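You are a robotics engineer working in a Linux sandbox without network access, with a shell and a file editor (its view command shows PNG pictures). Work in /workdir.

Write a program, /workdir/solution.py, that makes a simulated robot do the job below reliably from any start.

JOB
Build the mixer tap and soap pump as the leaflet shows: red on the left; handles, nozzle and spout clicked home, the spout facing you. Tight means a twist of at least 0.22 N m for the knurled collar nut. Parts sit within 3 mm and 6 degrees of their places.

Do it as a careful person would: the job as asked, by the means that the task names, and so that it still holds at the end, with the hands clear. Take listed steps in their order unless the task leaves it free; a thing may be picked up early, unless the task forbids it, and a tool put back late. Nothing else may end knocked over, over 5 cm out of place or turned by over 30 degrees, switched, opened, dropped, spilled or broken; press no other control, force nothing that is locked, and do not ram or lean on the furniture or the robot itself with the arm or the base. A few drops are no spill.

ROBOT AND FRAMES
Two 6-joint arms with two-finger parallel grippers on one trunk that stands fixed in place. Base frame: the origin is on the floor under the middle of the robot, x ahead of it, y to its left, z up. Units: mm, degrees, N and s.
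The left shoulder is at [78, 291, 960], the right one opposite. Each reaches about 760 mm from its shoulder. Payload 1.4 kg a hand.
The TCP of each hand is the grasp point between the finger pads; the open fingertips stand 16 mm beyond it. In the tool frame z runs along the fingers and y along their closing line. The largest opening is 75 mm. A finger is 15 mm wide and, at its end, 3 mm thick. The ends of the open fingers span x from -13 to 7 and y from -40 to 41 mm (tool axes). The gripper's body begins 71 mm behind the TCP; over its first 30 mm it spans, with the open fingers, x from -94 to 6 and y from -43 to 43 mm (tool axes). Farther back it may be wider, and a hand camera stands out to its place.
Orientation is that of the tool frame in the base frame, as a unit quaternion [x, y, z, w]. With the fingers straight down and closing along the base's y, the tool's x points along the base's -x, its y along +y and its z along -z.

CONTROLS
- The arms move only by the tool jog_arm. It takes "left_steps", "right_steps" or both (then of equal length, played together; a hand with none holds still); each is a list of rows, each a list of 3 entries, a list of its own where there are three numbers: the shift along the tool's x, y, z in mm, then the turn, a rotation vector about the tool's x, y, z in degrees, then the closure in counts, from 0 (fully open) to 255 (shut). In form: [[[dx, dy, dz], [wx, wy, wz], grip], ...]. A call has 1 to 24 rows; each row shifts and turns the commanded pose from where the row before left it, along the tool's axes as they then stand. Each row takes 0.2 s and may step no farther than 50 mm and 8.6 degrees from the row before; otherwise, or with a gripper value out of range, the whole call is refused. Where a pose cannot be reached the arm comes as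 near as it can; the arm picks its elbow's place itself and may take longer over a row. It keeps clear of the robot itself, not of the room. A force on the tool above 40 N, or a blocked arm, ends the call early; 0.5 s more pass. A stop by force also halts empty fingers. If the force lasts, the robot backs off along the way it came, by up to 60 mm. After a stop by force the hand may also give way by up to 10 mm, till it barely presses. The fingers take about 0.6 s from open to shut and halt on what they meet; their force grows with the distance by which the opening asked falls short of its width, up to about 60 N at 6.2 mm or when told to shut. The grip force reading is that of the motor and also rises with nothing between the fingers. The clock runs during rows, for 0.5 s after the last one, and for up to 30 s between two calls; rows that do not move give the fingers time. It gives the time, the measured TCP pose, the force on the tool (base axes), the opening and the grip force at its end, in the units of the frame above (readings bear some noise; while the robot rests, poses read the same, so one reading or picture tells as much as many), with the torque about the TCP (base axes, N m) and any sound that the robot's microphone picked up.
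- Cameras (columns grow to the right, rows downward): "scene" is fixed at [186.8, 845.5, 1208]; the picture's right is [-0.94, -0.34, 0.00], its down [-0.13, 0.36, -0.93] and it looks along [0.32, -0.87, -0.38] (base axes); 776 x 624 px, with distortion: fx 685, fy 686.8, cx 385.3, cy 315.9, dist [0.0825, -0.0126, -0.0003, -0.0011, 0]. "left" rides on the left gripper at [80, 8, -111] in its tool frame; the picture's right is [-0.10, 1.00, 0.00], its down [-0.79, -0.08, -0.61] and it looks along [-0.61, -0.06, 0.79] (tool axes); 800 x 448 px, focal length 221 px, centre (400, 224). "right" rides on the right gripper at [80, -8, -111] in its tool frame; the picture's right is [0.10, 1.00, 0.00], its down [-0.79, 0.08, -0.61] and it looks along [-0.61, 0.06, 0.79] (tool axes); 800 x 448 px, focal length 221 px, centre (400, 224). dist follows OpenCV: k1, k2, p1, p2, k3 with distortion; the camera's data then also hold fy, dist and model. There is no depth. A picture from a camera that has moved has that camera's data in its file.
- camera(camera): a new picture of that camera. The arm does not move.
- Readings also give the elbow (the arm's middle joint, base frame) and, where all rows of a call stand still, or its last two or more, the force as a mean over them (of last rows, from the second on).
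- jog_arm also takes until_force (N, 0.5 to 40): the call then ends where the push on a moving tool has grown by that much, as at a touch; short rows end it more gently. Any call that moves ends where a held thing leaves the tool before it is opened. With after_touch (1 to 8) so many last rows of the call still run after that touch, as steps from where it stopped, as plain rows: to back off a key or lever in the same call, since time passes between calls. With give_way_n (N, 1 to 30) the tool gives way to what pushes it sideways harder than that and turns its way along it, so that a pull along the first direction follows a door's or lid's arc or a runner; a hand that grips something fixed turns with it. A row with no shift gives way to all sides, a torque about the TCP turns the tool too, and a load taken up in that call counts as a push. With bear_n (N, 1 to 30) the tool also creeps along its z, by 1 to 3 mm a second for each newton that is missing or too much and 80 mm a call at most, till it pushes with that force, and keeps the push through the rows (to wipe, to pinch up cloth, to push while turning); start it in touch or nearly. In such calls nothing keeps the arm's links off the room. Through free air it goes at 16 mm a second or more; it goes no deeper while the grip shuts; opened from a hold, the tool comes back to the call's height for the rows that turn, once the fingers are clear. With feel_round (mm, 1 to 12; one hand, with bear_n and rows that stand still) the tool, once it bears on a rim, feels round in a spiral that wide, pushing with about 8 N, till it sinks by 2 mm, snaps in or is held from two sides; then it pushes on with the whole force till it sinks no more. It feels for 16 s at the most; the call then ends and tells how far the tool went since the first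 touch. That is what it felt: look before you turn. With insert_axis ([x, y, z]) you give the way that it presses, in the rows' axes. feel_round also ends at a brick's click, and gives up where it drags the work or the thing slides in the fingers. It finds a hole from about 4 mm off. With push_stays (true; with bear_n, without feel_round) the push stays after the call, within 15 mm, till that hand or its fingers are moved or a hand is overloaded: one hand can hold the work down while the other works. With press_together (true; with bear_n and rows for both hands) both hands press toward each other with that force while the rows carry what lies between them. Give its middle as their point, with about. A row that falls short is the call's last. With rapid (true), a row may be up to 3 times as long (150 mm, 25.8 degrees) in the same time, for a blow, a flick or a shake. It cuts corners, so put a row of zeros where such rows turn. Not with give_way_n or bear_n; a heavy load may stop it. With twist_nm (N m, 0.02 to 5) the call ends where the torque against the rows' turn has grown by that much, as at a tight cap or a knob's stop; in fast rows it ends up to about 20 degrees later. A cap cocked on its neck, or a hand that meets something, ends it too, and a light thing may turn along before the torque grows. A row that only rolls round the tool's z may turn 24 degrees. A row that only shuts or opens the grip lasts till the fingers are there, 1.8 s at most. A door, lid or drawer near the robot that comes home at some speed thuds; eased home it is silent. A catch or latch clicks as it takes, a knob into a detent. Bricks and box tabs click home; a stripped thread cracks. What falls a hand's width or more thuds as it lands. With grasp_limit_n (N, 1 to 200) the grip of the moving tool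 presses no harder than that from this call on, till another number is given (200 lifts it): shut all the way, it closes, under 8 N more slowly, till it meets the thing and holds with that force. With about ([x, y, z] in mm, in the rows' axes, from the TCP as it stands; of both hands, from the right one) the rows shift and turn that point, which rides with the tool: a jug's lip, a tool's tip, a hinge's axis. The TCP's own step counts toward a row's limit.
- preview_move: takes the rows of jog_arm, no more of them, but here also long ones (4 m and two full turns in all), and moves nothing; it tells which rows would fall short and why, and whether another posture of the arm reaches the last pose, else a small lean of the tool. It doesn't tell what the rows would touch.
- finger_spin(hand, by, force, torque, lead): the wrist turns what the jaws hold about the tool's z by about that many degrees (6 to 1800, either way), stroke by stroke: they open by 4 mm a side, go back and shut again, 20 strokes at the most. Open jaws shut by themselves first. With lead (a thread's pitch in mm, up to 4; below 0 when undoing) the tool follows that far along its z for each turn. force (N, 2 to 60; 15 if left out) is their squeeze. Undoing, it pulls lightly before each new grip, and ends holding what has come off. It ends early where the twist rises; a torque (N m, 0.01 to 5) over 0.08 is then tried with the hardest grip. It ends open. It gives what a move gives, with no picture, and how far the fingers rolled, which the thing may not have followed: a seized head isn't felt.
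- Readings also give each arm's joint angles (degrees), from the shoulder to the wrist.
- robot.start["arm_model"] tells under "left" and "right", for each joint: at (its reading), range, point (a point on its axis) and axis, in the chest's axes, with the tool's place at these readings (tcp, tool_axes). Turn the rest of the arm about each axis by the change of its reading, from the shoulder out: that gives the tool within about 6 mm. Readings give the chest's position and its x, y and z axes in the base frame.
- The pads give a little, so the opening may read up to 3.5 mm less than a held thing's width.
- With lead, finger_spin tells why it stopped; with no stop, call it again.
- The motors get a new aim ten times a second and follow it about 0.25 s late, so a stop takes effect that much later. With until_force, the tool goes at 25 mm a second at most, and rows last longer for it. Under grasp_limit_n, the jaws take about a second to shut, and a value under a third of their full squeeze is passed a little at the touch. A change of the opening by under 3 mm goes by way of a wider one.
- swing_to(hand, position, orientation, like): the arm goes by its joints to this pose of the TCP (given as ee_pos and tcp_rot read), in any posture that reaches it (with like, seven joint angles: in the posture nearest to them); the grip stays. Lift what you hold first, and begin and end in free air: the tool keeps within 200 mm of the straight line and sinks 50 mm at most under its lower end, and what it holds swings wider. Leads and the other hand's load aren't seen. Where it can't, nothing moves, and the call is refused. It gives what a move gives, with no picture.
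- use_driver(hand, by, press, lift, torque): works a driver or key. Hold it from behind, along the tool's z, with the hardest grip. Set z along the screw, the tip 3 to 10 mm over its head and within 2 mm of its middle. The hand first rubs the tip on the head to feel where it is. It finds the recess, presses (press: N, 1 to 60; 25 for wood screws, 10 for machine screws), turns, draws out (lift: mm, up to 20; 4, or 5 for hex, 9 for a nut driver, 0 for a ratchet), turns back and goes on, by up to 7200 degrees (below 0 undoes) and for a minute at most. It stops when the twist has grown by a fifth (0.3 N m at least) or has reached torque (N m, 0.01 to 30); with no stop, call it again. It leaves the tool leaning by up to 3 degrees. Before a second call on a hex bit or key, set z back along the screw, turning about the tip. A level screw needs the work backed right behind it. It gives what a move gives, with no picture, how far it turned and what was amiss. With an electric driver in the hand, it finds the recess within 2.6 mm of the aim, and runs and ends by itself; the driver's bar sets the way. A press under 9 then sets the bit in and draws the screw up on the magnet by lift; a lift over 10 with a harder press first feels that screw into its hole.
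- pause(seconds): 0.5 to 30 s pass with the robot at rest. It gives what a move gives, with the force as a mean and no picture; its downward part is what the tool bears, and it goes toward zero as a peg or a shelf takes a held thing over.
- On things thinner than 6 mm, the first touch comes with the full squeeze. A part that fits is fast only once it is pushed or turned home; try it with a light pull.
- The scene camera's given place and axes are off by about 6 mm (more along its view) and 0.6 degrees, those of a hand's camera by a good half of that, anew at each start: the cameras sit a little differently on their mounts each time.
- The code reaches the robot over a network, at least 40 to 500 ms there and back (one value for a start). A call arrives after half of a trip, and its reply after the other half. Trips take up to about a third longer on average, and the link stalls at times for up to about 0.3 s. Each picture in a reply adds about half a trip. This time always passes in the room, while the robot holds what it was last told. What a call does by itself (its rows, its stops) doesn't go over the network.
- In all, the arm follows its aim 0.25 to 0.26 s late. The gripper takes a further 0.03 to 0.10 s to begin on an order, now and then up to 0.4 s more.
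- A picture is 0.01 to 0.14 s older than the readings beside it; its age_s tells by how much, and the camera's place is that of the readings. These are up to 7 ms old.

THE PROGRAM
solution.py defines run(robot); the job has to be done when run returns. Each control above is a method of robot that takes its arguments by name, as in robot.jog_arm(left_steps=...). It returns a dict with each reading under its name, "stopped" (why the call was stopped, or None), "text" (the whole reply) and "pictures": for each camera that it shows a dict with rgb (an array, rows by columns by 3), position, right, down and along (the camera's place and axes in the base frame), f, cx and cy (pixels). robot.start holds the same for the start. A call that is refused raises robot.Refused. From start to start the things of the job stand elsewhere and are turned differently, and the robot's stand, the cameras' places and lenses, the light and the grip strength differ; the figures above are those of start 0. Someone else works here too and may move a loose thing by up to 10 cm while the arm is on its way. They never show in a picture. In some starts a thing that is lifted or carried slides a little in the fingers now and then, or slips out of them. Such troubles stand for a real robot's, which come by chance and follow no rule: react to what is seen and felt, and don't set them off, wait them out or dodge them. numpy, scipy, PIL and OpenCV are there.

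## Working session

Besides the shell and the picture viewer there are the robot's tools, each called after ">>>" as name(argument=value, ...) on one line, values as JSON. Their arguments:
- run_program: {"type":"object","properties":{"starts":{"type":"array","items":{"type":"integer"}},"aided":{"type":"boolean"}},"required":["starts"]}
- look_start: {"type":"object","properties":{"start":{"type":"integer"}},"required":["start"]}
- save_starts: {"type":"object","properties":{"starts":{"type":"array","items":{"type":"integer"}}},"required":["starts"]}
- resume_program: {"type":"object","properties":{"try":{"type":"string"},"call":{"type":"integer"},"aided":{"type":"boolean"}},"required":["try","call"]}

Start 0 reads:
time_s: 0.0
left_ee_pos: [297.5, 152.7, 1016.2]
left_tcp_rot: [0.001, 1.0, 0.0, 0.001]
left_force: [-0.2, 0.6, 0.2]
left_moment: [0.02, -0.02, 0.03]
left_gripper_width: 75.0
left_finger_force: 0.0
left_joint angles: [27.7, 10.4, 0.0, 84.9, 84.6, 90.0, 27.5]
left_elbow: [120.0, 269.0, 1222.7]
right_ee_pos: [258.0, -86.8, 1016.1]
right_tcp_rot: [-0.002, 1.0, 0.002, -0.001]
right_force: [0.7, -0.1, 0.2]
right_moment: [0.01, 0.0, -0.01]
right_gripper_width: 74.9
right_finger_force: 0.1
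right_joint angles: [41.2, 11.6, 0.0, 83.5, 84.8, 89.8, 41.0]
right_elbow: [115.8, -251.1, 1216.7]
chest position: [0.1, 0.1, 960.1]
chest axes: [[1.0, 0.0, 0.0], [0.0, 1.0, 0.0], [0.0, 0.0, 1.0]]
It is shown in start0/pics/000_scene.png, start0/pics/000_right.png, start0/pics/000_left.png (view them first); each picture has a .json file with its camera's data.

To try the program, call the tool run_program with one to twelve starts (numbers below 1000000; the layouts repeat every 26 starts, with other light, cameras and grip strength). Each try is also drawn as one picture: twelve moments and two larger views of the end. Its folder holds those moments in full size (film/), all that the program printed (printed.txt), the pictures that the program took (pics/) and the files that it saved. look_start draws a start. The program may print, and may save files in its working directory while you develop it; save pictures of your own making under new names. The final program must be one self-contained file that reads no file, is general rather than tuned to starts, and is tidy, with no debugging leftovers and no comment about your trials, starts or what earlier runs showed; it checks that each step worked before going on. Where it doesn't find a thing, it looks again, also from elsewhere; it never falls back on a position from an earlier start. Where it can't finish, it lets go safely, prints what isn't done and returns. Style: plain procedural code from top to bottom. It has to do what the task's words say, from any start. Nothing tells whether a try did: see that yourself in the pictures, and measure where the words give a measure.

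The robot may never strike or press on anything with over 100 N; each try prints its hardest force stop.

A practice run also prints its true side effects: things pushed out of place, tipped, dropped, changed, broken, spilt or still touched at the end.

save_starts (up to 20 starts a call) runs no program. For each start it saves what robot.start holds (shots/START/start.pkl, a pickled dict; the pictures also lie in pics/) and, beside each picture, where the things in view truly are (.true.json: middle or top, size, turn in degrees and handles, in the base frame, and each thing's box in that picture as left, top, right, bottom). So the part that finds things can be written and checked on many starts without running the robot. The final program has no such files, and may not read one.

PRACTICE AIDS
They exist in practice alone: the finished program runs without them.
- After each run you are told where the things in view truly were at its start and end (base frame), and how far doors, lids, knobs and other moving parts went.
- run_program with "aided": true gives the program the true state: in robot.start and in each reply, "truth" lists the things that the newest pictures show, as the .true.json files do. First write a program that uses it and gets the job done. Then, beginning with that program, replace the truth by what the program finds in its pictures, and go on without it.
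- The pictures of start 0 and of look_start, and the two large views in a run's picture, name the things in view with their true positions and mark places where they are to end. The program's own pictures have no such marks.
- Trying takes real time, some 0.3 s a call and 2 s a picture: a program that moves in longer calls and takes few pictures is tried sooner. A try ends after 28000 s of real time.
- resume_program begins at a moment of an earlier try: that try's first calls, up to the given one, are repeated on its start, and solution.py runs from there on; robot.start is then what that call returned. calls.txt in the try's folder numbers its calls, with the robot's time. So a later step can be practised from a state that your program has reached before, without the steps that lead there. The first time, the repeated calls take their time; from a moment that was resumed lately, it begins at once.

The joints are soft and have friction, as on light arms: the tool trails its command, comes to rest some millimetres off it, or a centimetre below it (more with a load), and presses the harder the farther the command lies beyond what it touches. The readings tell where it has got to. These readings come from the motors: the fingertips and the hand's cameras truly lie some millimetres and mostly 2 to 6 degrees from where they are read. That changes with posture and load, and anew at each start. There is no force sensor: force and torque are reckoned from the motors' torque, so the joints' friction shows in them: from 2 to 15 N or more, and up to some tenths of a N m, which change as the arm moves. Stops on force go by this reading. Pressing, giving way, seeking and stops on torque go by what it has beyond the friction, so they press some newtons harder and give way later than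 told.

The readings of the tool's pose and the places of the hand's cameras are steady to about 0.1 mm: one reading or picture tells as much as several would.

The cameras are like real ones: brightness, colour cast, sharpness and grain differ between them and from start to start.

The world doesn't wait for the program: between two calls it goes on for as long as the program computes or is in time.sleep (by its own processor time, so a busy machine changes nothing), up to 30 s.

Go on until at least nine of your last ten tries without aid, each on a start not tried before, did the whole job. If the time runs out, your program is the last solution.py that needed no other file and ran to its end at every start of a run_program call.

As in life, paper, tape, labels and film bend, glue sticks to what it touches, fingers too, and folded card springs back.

```bash
cd /workdir; ls -laR . | head -50; cat start0/pics/*.json; nproc; free -g; python3 -V; pip list 2>/dev/null
```

```text
.:
total 16
drwxr-xr-x  4 agent agent 4096 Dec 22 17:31 .
drwxr-xr-x 22 root  root  4096 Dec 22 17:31 ..
drwxr-xr-x  2 agent agent 4096 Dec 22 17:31 pics
drwxr-xr-x  3 agent agent 4096 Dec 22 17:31 start0

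./pics:
total 8
drwxr-xr-x 2 agent agent 4096 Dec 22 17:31 .
drwxr-xr-x 4 agent agent 4096 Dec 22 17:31 ..

./start0:
total 12
drwxr-xr-x 3 agent agent 4096 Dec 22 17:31 .
drwxr-xr-x 4 agent agent 4096 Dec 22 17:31 ..
drwxr-xr-x 2 agent agent 4096 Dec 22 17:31 pics

./start0/pics:
total 1544
drwxr-xr-x 2 agent agent   4096 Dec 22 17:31 .
drwxr-xr-x 3 agent agent   4096 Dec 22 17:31 ..
-rw-r--r-- 1 agent agent    198 Jan  1  1970 000_left.json
-rw-r--r-- 1 agent agent 459083 Jan  1  1970 000_left.png
-rw-r--r-- 1 agent agent    194 Jan  1  1970 000_right.json
-rw-r--r-- 1 agent agent 456682 Jan  1  1970 000_right.png
-rw-r--r-- 1 agent agent    277 Jan  1  1970 000_scene.json
-rw-r--r-- 1 agent agent 636205 Jan  1  1970 000_scene.png
{"position": [217.9, 160.9, 1126.5], "right": [0.1009, 0.9949, -0.0009], "down": [0.7852, -0.0792, 0.6141], "along": [0.6109, -0.0627, -0.7892], "f": 221.1, "cx": 400.0, "cy": 224.0, "age_s": 0.048}{"position": [178.6, -95.3, 1126.9], "right": [-0.1006, 0.9949, 0.0027], "down": [0.7878, 0.0779, 0.611], "along": [0.6076, 0.0636, -0.7916], "f": 221.1, "cx": 400.0, "cy": 224.0, "age_s": 0.02}{"position": [186.8, 845.5, 1208.0], "right": [-0.9395, -0.3426, 0.0], "down": [-0.1301, 0.3567, -0.9251], "along": [0.3169, -0.8691, -0.3797], "f": 685.0, "cx": 385.3, "cy": 315.9, "fy": 686.8, "dist": [0.0825, -0.0126, -0.0003, -0.0011, 0], "model": "radial", "age_s": 0.087}2
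               total        used        free      shared  buff/cache   available
Mem:               3           0           3           0           0           3
Swap:              0           0           0
Python 3.13.15
```

View /workdir/start0/pics/000_scene.png

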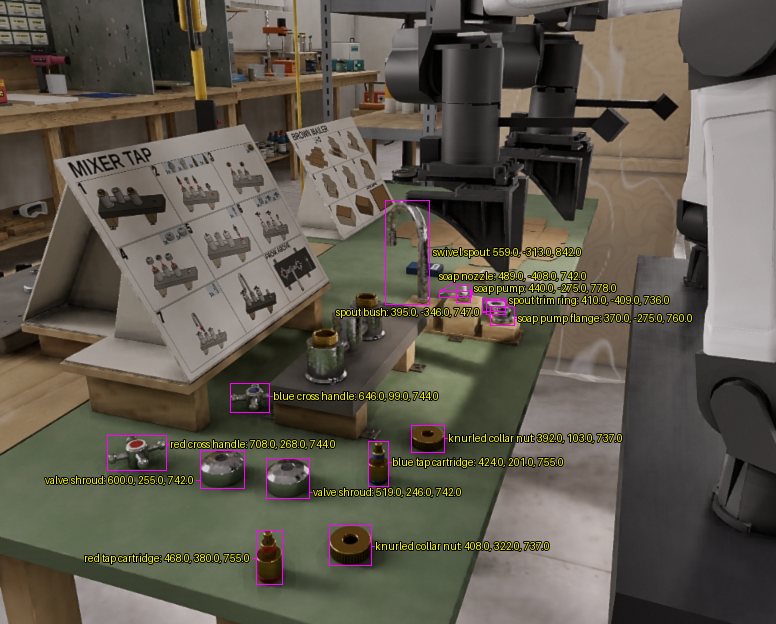

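View /workdir/start0/pics/000_right.png

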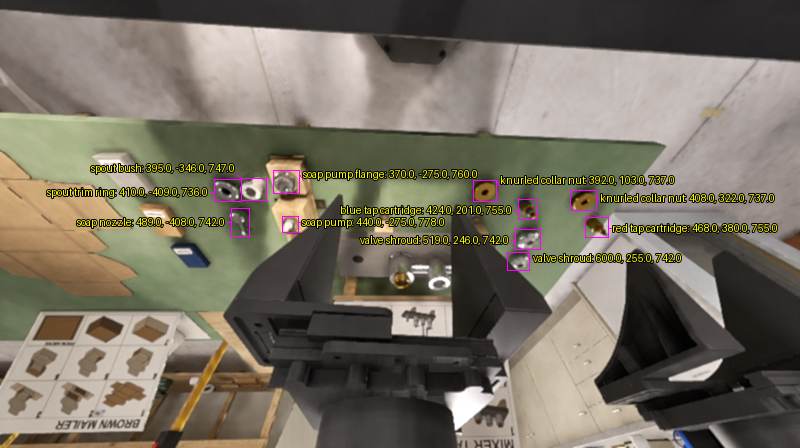

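View /workdir/start0/pics/000_left.png

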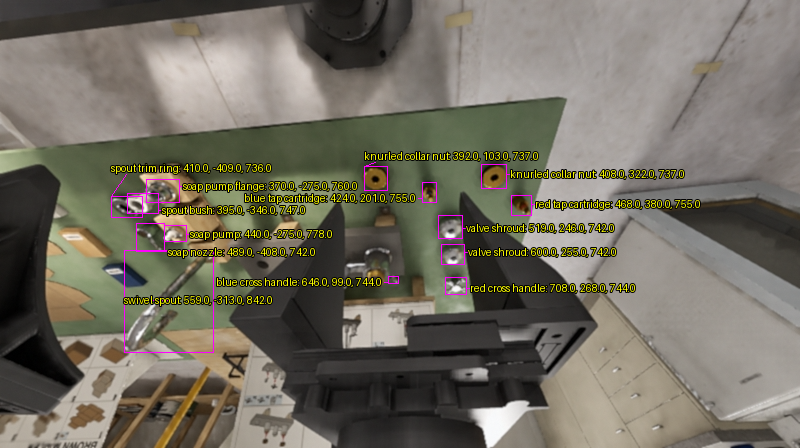

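>>> save_starts(starts=[0,1,2,3,4,5,6,7,8,9,10,11,12])

```text
shots/0: start.pkl, pics/000_scene.true.json, pics/000_right.true.json, pics/000_left.true.json
shots/1: start.pkl, pics/000_scene.true.json, pics/000_right.true.json, pics/000_left.true.json
shots/2: start.pkl, pics/000_scene.true.json, pics/000_right.true.json, pics/000_left.true.json
shots/3: start.pkl, pics/000_scene.true.json, pics/000_right.true.json, pics/000_left.true.json
shots/4: start.pkl, pics/000_scene.true.json, pics/000_right.true.json, pics/000_left.true.json
shots/5: start.pkl, pics/000_scene.true.json, pics/000_right.true.json, pics/000_left.true.json
shots/6: start.pkl, pics/000_scene.true.json, pics/000_right.true.json, pics/000_left.true.json
shots/7: start.pkl, pics/000_scene.true.json, pics/000_right.true.json, pics/000_left.true.json
shots/8: start.pkl, pics/000_scene.true.json, pics/000_right.true.json, pics/000_left.true.json
shots/9: start.pkl, pics/000_scene.true.json, pics/000_right.true.json, pics/000_left.true.json
shots/10: start.pkl, pics/000_scene.true.json, pics/000_right.true.json, pics/000_left.true.json
shots/11: start.pkl, pics/000_scene.true.json, pics/000_right.true.json, pics/000_left.true.json
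shots/12: start.pkl, pics/000_scene.true.json, pics/000_right.true.json, pics/000_left.true.json
```

```bash
cd /workdir; python3 -c "
import numpy, scipy, PIL, cv2
print(numpy.__version__, scipy.__version__, PIL.__version__, cv2.__version__)
"; python3 -c "import torch" ; python3 -c "import sklearn"; python3 -c "import matplotlib"; which gcc g++ cc; python3 -c "help('modules')" 2>/dev/null | head -100
```

```text
2.3.5 1.16.1 12.3.0 4.12.0

Please wait a moment while I gather a list of all available modules...

OpenGL              _stat               fcntl               readline
PIL                 _statistics         filecmp             reprlib
__future__          _string             fileinput           resource
__hello__           _strptime           fnmatch             rlcompleter
__phello__          _struct             fractions           robot_link
_abc                _suggestions        fsspec              runpy
_aix_support        _symtable           ftplib              sched
_android_support    _sysconfig          functools           scipy
_apple_support      _sysconfigdata__linux_x86_64-linux-gnu gc                  secrets
_ast                _testbuffer         genericpath         select
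_asyncio            _testcapi           getopt              selectors
_bisect             _testclinic         getpass             shelve
_blake2             _testclinic_limited gettext             shlex
_bz2                _testexternalinspection glfw                shutil
_codecs             _testimportmultiple glob                signal
_codecs_cn          _testinternalcapi   graphlib            site
_codecs_hk          _testlimitedcapi    grp                 smtplib
_codecs_iso2022     _testmultiphase     gzip                socket
_codecs_jp          _testsinglephase    hashlib             socketserver
_codecs_kr          _thread             heapq               sqlite3
_codecs_tw          _threading_local    hmac                sre_compile
_collections        _tokenize           html                sre_constants
_collections_abc    _tracemalloc        http                sre_parse
_colorize           _typing             idlelib             ssl
_compat_pickle      _uuid               imaplib             stat
_compression        _warnings           importlib           statistics
_contextvars        _weakref            importlib_resources string
_csv                _weakrefset         inspect             stringprep
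_ctypes             _xxtestfuzz         io                  struct
_ctypes_test        _zoneinfo           ipaddress           subprocess
_curses             abc                 itertools           symtable
_curses_panel       absl                json                sys
_datetime           antigravity         keyword             sysconfig
_dbm                argparse            linecache           syslog
_decimal            array               locale              tabnanny
_elementtree        ast                 logging             tarfile
_functools          asyncio             lzma                tempfile
_gdbm               atexit              mailbox             termios
_hashlib            base64              marshal             test
_heapq              bdb                 math                textwrap
_imp                binascii            mimetypes           this
_interpchannels     bisect              mmap                threading
_interpqueues       builtins            modulefinder        time
_interpreters       bz2                 mujoco              timeit
_io                 cProfile            multiprocessing     tkinter
_ios_support        calendar            netrc               token
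_json               cmath               ntpath              tokenize
_locale             cmd                 nturl2path          tomllib
_lsprof             code                numbers             trace
_lzma               codecs              numpy               traceback
_markupbase         codeop              opcode              tracemalloc
_md5                collections         operator            tty
_multibytecodec     colorsys            optparse            turtle
_multiprocessing    compileall          os                  turtledemo
_opcode             concurrent          pathlib             types
_opcode_metadata    configparser        pdb                 typing
_operator           contextlib          pickle              typing_extensions
_osx_support        contextvars         pickletools         unicodedata
_pickle             copy                pkgutil             unittest
_posixshmem         copyreg             platform            urllib
_posixsubprocess    csv                 plistlib            uuid
_py_abc             ctypes              poplib              venv
_pydatetime         curses              posix               warnings
_pydecimal          cv2                 posixpath           wave
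_pyio               dataclasses         pprint              weakref
_pylong             datetime            profile             webbrowser
_pyrepl             dbm                 pstats              wsgiref
_queue              decimal             pty                 xml
_random             difflib             pwd                 xmlrpc
_sha1               dis                 py_compile          xxlimited
_sha2               doctest             pyclbr              xxlimited_35
_sha3               email               pydoc               xxsubtype
_signal             encodings           pydoc_data          zipapp
_sitebuiltins       ensurepip           pyexpat             zipfile
_socket             enum                queue               zipimport
_sqlite3            errno               quopri              zipp
_sre                etils               random              zlib
_ssl                faulthandler        re                  zoneinfo

Enter any module name to get more help.  Or, type "modules spam" to search
for modules whose name or summary contain the string "spam".
Traceback (most recent call last):
  File "<string>", line 1, in <module>
    import torch
ModuleNotFoundError: No module named 'torch'
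Traceback (most recent call last):
  File "<string>", line 1, in <module>
    import sklearn
ModuleNotFoundError: No module named 'sklearn'
Traceback (most recent call last):
  File "<string>", line 1, in <module>
    import matplotlib
ModuleNotFoundError: No module named 'matplotlib'
which: no gcc in (/usr/local/sbin:/usr/local/bin:/usr/sbin:/usr/bin:/sbin:/bin)
which: no g++ in (/usr/local/sbin:/usr/local/bin:/usr/sbin:/usr/bin:/sbin:/bin)
which: no cc in (/usr/local/sbin:/usr/local/bin:/usr/sbin:/usr/bin:/sbin:/bin)
```

```bash
cd /workdir; python3 -c "
import json
for c in ['scene','left','right']:
    d=json.load(open(f'shots/0/pics/000_{c}.true.json'))
    print(c, type(d))
    if isinstance(d,list):
        for t in d: print(t)
    else: print(json.dumps(d)[:6000])
"; python3 -c "
import pickle
d=pickle.load(open('shots/0/start.pkl','rb'))
for k,v in d.items():
    if k=='pictures':
        for c,p in v.items(): print(c,{a:(b if a!='rgb' else b.shape) for a,b in p.items()})
    else: print(k,repr(v))
"; ls -la shots/0 shots/0/pics
```

```text
scene <class 'dict'>
{"time_s": 0.0, "things": [{"name": "red tap cartridge", "centre": [468.0, 380.0, 755.0], "size": [24.0, 24.0, 51.0], "yaw": -70.0, "tilt": 0, "foot_top_z": [730.0, 781.0], "box": [256, 530, 282, 584]}, {"name": "valve shroud", "centre": [600.0, 255.0, 742.0], "size": [49.0, 49.0, 25.0], "yaw": -60.0, "tilt": 0, "foot_top_z": [730.0, 755.0], "box": [200, 450, 244, 488]}, {"name": "blue tap cartridge", "centre": [424.0, 201.0, 755.0], "size": [24.0, 24.0, 51.0], "yaw": -74.0, "tilt": 0, "foot_top_z": [730.0, 781.0], "box": [368, 441, 388, 486]}, {"name": "valve shroud", "centre": [519.0, 246.0, 742.0], "size": [49.0, 49.0, 25.0], "yaw": -111.0, "tilt": 0, "foot_top_z": [730.0, 755.0], "box": [266, 458, 309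, 498]}, {"name": "spout bush", "centre": [395.0, -346.0, 747.0], "size": [34.0, 34.0, 35.0], "yaw": -61.0, "tilt": 0, "foot_top_z": [730.0, 765.0], "box": [486, 300, 505, 314]}, {"name": "spout trim ring", "centre": [410.0, -409.0, 736.0], "size": [42.0, 42.0, 13.0], "yaw": -80.0, "tilt": 0, "foot_top_z": [730.0, 743.0], "box": [482, 298, 505, 311]}, {"name": "soap pump flange", "centre": [370.0, -275.0, 760.0], "size": [40.0, 40.0, 44.0], "yaw": -90.0, "tilt": 0, "foot_top_z": [738.0, 782.0], "box": [490, 306, 514, 325]}, {"name": "soap pump", "centre": [440.0, -275.0, 778.0], "size": [25.0, 25.0, 79.0], "yaw": -90.0, "tilt": 0, "foot_top_z": [738.0, 817.0], "box": [456, 285, 470, 302]}, {"name": "knurled collar nut", "centre": [408.0, 322.0, 737.0], "size": [42.0, 42.0, 14.0], "yaw": -112.0, "tilt": 0, "foot_top_z": [730.0, 744.0], "box": [329, 525, 371, 565]}, {"name": "red cross handle", "centre": [708.0, 268.0, 744.0], "size": [66.0, 66.0, 28.0], "yaw": -38.0, "tilt": 0, "foot_top_z": [730.0, 757.0], "box": [107, 435, 166, 470]}, {"name": "knurled collar nut", "centre": [392.0, 103.0, 737.0], "size": [42.0, 42.0, 14.0], "yaw": -87.0, "tilt": 0, "foot_top_z": [730.0, 744.0], "box": [411, 425, 444, 452]}, {"name": "blue cross handle", "centre": [646.0, 99.0, 744.0], "size": [66.0, 66.0, 28.0], "yaw": -62.0, "tilt": 0, "foot_top_z": [730.0, 757.0], "box": [230, 383, 269, 412]}, {"name": "swivel spout", "centre": [559.0, -313.0, 842.0], "size": [25.0, 134.0, 216.0], "yaw": 50.0, "tilt": 2, "foot_top_z": [731.0, 952.0], "box": [385, 200, 429, 304]}, {"name": "soap nozzle", "centre": [489.0, -408.0, 742.0], "size": [25.0, 68.0, 24.0], "yaw": 82.0, "tilt": 0, "foot_top_z": [730.0, 754.0], "box": [439, 291, 471, 297]}]}
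left <class 'dict'>
{"time_s": 0.0, "things": [{"name": "red tap cartridge", "centre": [468.0, 380.0, 755.0], "size": [24.0, 24.0, 51.0], "yaw": -70.0, "tilt": 0, "foot_top_z": [730.0, 781.0], "box": [511, 195, 531, 215]}, {"name": "valve shroud", "centre": [600.0, 255.0, 742.0], "size": [49.0, 49.0, 25.0], "yaw": -60.0, "tilt": 0, "foot_top_z": [730.0, 755.0], "box": [441, 244, 464, 264]}, {"name": "blue tap cartridge", "centre": [424.0, 201.0, 755.0], "size": [24.0, 24.0, 51.0], "yaw": -74.0, "tilt": 0, "foot_top_z": [730.0, 781.0], "box": [422, 182, 436, 202]}, {"name": "valve shroud", "centre": [519.0, 246.0, 742.0], "size": [49.0, 49.0, 25.0], "yaw": -111.0, "tilt": 0, "foot_top_z": [730.0, 755.0], "box": [438, 215, 462, 238]}, {"name": "spout bush", "centre": [395.0, -346.0, 747.0], "size": [34.0, 34.0, 35.0], "yaw": -61.0, "tilt": 0, "foot_top_z": [730.0, 765.0], "box": [127, 193, 158, 213]}, {"name": "spout trim ring", "centre": [410.0, -409.0, 736.0], "size": [42.0, 42.0, 13.0], "yaw": -80.0, "tilt": 0, "foot_top_z": [730.0, 743.0], "box": [111, 196, 142, 217]}, {"name": "soap pump flange", "centre": [370.0, -275.0, 760.0], "size": [40.0, 40.0, 44.0], "yaw": -90.0, "tilt": 0, "foot_top_z": [738.0, 782.0], "box": [146, 179, 179, 202]}, {"name": "soap pump", "centre": [440.0, -275.0, 778.0], "size": [25.0, 25.0, 79.0], "yaw": -90.0, "tilt": 0, "foot_top_z": [738.0, 817.0], "box": [164, 225, 186, 241]}, {"name": "knurled collar nut", "centre": [408.0, 322.0, 737.0], "size": [42.0, 42.0, 14.0], "yaw": -112.0, "tilt": 0, "foot_top_z": [730.0, 744.0], "box": [481, 164, 506, 188]}, {"name": "red cross handle", "centre": [708.0, 268.0, 744.0], "size": [66.0, 66.0, 28.0], "yaw": -38.0, "tilt": 0, "foot_top_z": [730.0, 757.0], "box": [445, 277, 466, 294]}, {"name": "knurled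 collar nut", "centre": [392.0, 103.0, 737.0], "size": [42.0, 42.0, 14.0], "yaw": -87.0, "tilt": 0, "foot_top_z": [730.0, 744.0], "box": [364, 166, 387, 190]}, {"name": "blue cross handle", "centre": [646.0, 99.0, 744.0], "size": [66.0, 66.0, 28.0], "yaw": -62.0, "tilt": 0, "foot_top_z": [730.0, 757.0], "box": [388, 276, 398, 283]}, {"name": "swivel spout", "centre": [559.0, -313.0, 842.0], "size": [25.0, 134.0, 216.0], "yaw": 50.0, "tilt": 2, "foot_top_z": [731.0, 952.0], "box": [124, 250, 213, 352]}, {"name": "soap nozzle", "centre": [489.0, -408.0, 742.0], "size": [25.0, 68.0, 24.0], "yaw": 82.0, "tilt": 0, "foot_top_z": [730.0, 754.0], "box": [136, 223, 164, 251]}]}
right <class 'dict'>
{"time_s": 0.0, "things": [{"name": "red tap cartridge", "centre": [468.0, 380.0, 755.0], "size": [24.0, 24.0, 51.0], "yaw": -70.0, "tilt": 0, "foot_top_z": [730.0, 781.0], "box": [585, 217, 608, 237]}, {"name": "valve shroud", "centre": [600.0, 255.0, 742.0], "size": [49.0, 49.0, 25.0], "yaw": -60.0, "tilt": 0, "foot_top_z": [730.0, 755.0], "box": [507, 252, 529, 270]}, {"name": "blue tap cartridge", "centre": [424.0, 201.0, 755.0], "size": [24.0, 24.0, 51.0], "yaw": -74.0, "tilt": 0, "foot_top_z": [730.0, 781.0], "box": [518, 199, 536, 219]}, {"name": "valve shroud", "centre": [519.0, 246.0, 742.0], "size": [49.0, 49.0, 25.0], "yaw": -111.0, "tilt": 0, "foot_top_z": [730.0, 755.0], "box": [515, 229, 540, 249]}, {"name": "spout bush", "centre": [395.0, -346.0, 747.0], "size": [34.0, 34.0, 35.0], "yaw": -61.0, "tilt": 0, "foot_top_z": [730.0, 765.0], "box": [241, 178, 266, 200]}, {"name": "spout trim ring", "centre": [410.0, -409.0, 736.0], "size": [42.0, 42.0, 13.0], "yaw": -80.0, "tilt": 0, "foot_top_z": [730.0, 743.0], "box": [214, 179, 241, 201]}, {"name": "soap pump flange", "centre":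 [370.0, -275.0, 760.0], "size": [40.0, 40.0, 44.0], "yaw": -90.0, "tilt": 0, "foot_top_z": [738.0, 782.0], "box": [273, 170, 299, 193]}, {"name": "soap pump", "centre": [440.0, -275.0, 778.0], "size": [25.0, 25.0, 79.0], "yaw": -90.0, "tilt": 0, "foot_top_z": [738.0, 817.0], "box": [282, 216, 298, 232]}, {"name": "knurled collar nut", "centre": [408.0, 322.0, 737.0], "size": [42.0, 42.0, 14.0], "yaw": -112.0, "tilt": 0, "foot_top_z": [730.0, 744.0], "box": [570, 190, 596, 210]}, {"name": "red cross handle", "centre": [708.0, 268.0, 744.0], "size": [66.0, 66.0, 28.0], "yaw": -38.0, "tilt": 0, "foot_top_z": [730.0, 757.0]}, {"name": "knurled collar nut", "centre": [392.0, 103.0, 737.0], "size": [42.0, 42.0, 14.0], "yaw": -87.0, "tilt": 0, "foot_top_z": [730.0, 744.0], "box": [473, 180, 496, 201]}, {"name": "blue cross handle", "centre": [646.0, 99.0, 744.0], "size": [66.0, 66.0, 28.0], "yaw": -62.0, "tilt": 0, "foot_top_z": [730.0, 757.0]}, {"name": "swivel spout", "centre": [559.0, -313.0, 842.0], "size": [25.0, 134.0, 216.0], "yaw": 50.0, "tilt": 2, "foot_top_z": [731.0, 952.0]}, {"name": "soap nozzle", "centre": [489.0, -408.0, 742.0], "size": [25.0, 68.0, 24.0], "yaw": 82.0, "tilt": 0, "foot_top_z": [730.0, 754.0], "box": [231, 208, 249, 236]}]}
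stopped None
text 'time_s: 0.0\nleft_ee_pos: [297.5, 152.7, 1016.2]\nleft_tcp_rot: [0.001, 1.0, 0.0, 0.001]\nleft_force: [-0.2, 0.6, 0.2]\nleft_moment: [0.02, -0.02, 0.03]\nleft_gripper_width: 75.0\nleft_finger_force: 0.0\nleft_joint angles: [27.7, 10.4, 0.0, 84.9, 84.6, 90.0, 27.5]\nleft_elbow: [120.0, 269.0, 1222.7]\nright_ee_pos: [258.0, -86.8, 1016.1]\nright_tcp_rot: [-0.002, 1.0, 0.002, -0.001]\nright_force: [0.7, -0.1, 0.2]\nright_moment: [0.01, 0.0, -0.01]\nright_gripper_width: 74.9\nright_finger_force: 0.1\nright_joint angles: [41.2, 11.6, 0.0, 83.5, 84.8, 89.8, 41.0]\nright_elbow: [115.8, -251.1, 1216.7]\nchest position: [0.1, 0.1, 960.1]\nchest axes: [[1.0, 0.0, 0.0], [0.0, 1.0, 0.0], [0.0, 0.0, 1.0]]'
time_s 0.0
left_ee_pos [297.5, 152.7, 1016.2]
left_tcp_rot [0.001, 1.0, 0.0, 0.001]
left_force [-0.2, 0.6, 0.2]
left_moment [0.02, -0.02, 0.03]
left_gripper_width 75.0
left_finger_force 0.0
left_joint angles [27.7, 10.4, 0.0, 84.9, 84.6, 90.0, 27.5]
left_elbow [120.0, 269.0, 1222.7]
right_ee_pos [258.0, -86.8, 1016.1]
right_tcp_rot [-0.002, 1.0, 0.002, -0.001]
right_force [0.7, -0.1, 0.2]
right_moment [0.01, 0.0, -0.01]
right_gripper_width 74.9
right_finger_force 0.1
right_joint angles [41.2, 11.6, 0.0, 83.5, 84.8, 89.8, 41.0]
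right_elbow [115.8, -251.1, 1216.7]
chest position [0.1, 0.1, 960.1]
chest axes [[1.0, 0.0, 0.0], [0.0, 1.0, 0.0], [0.0, 0.0, 1.0]]
scene {'position': array([ 186.8,  845.5, 1208. ]), 'right': array([-0.9395, -0.3426,  0.    ]), 'down': array([-0.1301,  0.3567, -0.9251]), 'along': array([ 0.3169, -0.8691, -0.3797]), 'f': 685.0, 'cx': 385.3, 'cy': 315.9, 'fy': 686.8, 'dist': array([ 0.0825, -0.0126, -0.0003, -0.0011,  0.    ]), 'model': 'radial', 'age_s': 0.087, 'rgb': (624, 776, 3)}
right {'position': array([ 178.6,  -95.3, 1126.9]), 'right': array([-0.1006,  0.9949,  0.0027]), 'down': array([0.7878, 0.0779, 0.611 ]), 'along': array([ 0.6076,  0.0636, -0.7916]), 'f': 221.1, 'cx': 400.0, 'cy': 224.0, 'age_s': 0.02, 'rgb': (448, 800, 3)}
left {'position': array([ 217.9,  160.9, 1126.5]), 'right': array([ 1.009e-01,  9.949e-01, -9.000e-04]), 'down': array([ 0.7852, -0.0792,  0.6141]), 'along': array([ 0.6109, -0.0627, -0.7892]), 'f': 221.1, 'cx': 400.0, 'cy': 224.0, 'age_s': 0.048, 'rgb': (448, 800, 3)}
arm_model {'left': {'at': [27.65, 10.43, 0.0, 84.9, 84.57, 90.02, 27.51], 'range': [[-148.0, 173.0], [-88.0, 118.0], [0.0, 0.0], [2.0, 175.0], [-88.0, 88.0], [2.0, 178.0], [-118.0, 118.0]], 'point': [[60.0, 300.0, -40.9], [77.7, 290.7, 0.0], [77.7, 290.7, 0.0], [120.1, 268.5, 259.6], [341.1, 152.7, 296.6], [376.2, 134.3, 222.7], [341.2, 152.6, 187.3]], 'axis': [[0.0, 0.0, -1.0], [0.4641, 0.8858, 0.0], [0.0, 0.0, 0.0], [0.4641, 0.8858, 0.0], [0.4641, 0.8858, 0.0], [0.8858, -0.4641, 0.0017], [-0.0017, 0.0004, 1.0]], 'slides': [False, False, False, False, False, False, False], 'tcp': [297.5, 152.7, 56.2], 'tool_axes': [[-1.0, 0.0026, -0.0017], [0.0026, 1.0, -0.0004], [0.0017, -0.0004, -1.0]]}, 'right': {'at': [41.24, 11.62, 0.0, 83.53, 84.82, 89.76, 41.02], 'range': [[-148.0, 173.0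], [-88.0, 118.0], [0.0, 0.0], [2.0, 175.0], [-88.0, 88.0], [2.0, 178.0], [-118.0, 118.0]], 'point': [[60.0, -300.0, -40.9], [75.0, -286.8, 0.0], [75.0, -286.8, 0.0], [115.0, -251.7, 258.6], [302.6, -87.3, 296.3], [332.3, -61.3, 222.4], [302.5, -87.2, 187.0]], 'axis': [[0.0, 0.0, 1.0], [-0.6592, 0.7519, 0.0], [0.0, 0.0, 0.0], [-0.6592, 0.7519, 0.0], [-0.6592, 0.7519, 0.0], [-0.7519, -0.6592, -0.0004], [-0.0024, 0.0034, -1.0]], 'slides': [False, False, False, False, False, False, False], 'tcp': [258.2, -86.9, 56.1], 'tool_axes': [[-1.0, -0.0039, 0.0024], [-0.0039, 1.0, 0.0034], [-0.0024, 0.0034, -1.0]]}}
shots/0:
total 3536
drwxr-xr-x  3 agent agent    4096 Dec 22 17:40 .
drwxr-xr-x 15 agent agent    4096 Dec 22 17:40 ..
drwxr-xr-x  2 agent agent    4096 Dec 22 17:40 pics
-rw-r--r--  1 agent agent 3607820 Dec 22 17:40 start.pkl

shots/0/pics:
total 1544
drwxr-xr-x 2 agent agent   4096 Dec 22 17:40 .
drwxr-xr-x 3 agent agent   4096 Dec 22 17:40 ..
-rw-r--r-- 1 agent agent    198 Jan  1  1970 000_left.json
-rw-r--r-- 1 agent agent 450845 Jan  1  1970 000_left.png
-rw-r--r-- 1 agent agent   2461 Jan  1  1970 000_left.true.json
-rw-r--r-- 1 agent agent    194 Jan  1  1970 000_right.json
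-rw-r--r-- 1 agent agent 455619 Jan  1  1970 000_right.png
-rw-r--r-- 1 agent agent   2374 Jan  1  1970 000_right.true.json
-rw-r--r-- 1 agent agent    277 Jan  1  1970 000_scene.json
-rw-r--r-- 1 agent agent 631130 Jan  1  1970 000_scene.png
-rw-r--r-- 1 agent agent   2461 Jan  1  1970 000_scene.true.json
```

>>> look_start(start=1)

```text
time_s: 0.0
left_ee_pos: [288.0, 168.6, 1016.2]
left_tcp_rot: [0.001, 1.0, -0.003, -0.001]
left_force: [-0.8, 0.1, -0.3]
left_moment: [0.0, -0.01, -0.01]
left_gripper_width: 75.2
left_finger_force: 0.1
left_joint angles: [25.7, 6.9, 0.0, 89.0, 84.0, 89.7, 25.6]
left_elbow: [106.5, 276.9, 1218.2]
right_ee_pos: [261.6, -81.3, 1016.1]
right_tcp_rot: [-0.001, 1.0, 0.003, 0.002]
right_force: [1.3, 0.0, 0.0]
right_moment: [0.02, -0.01, 0.01]
right_gripper_width: 75.2
right_finger_force: 0.1
right_joint angles: [41.7, 12.8, 0.0, 82.1, 84.8, 89.9, 41.5]
right_elbow: [119.6, -249.1, 1219.5]
chest position: [-0.0, 0.2, 960.1]
chest axes: [[1.0, 0.0, 0.0], [0.0, 1.0, 0.0], [0.0, 0.0, 1.0]]
pictures: runs/002_start1/pics/000_scene.png, runs/002_start1/pics/000_right.png, runs/002_start1/pics/000_left.png
```

```bash
cd /workdir; python3 -c "
import cv2, numpy as np
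ims=[cv2.imread(f'shots/{i}/pics/000_scene.png') for i in range(13)]
print([i.shape for i in ims])
ims=[cv2.resize(i,(620,500)) for i in ims]
cv2.imwrite('pics/m1.png',np.vstack([np.hstack(ims[0:3]),np.hstack(ims[3:6])]))
cv2.imwrite('pics/m2.png',np.vstack([np.hstack(ims[6:9]),np.hstack(ims[9:12])]))
i=cv2.imread('shots/0/pics/000_scene.png')
cv2.imwrite('pics/leaf.png',cv2.resize(i[110:400,40:400],None,fx=4,fy=4,interpolation=cv2.INTER_CUBIC))
"
```

```text
[(624, 776, 3), (624, 776, 3), (624, 776, 3), (624, 776, 3), (624, 776, 3), (624, 776, 3), (624, 776, 3), (624, 776, 3), (624, 776, 3), (624, 776, 3), (624, 776, 3), (624, 776, 3), (624, 776, 3)]
```

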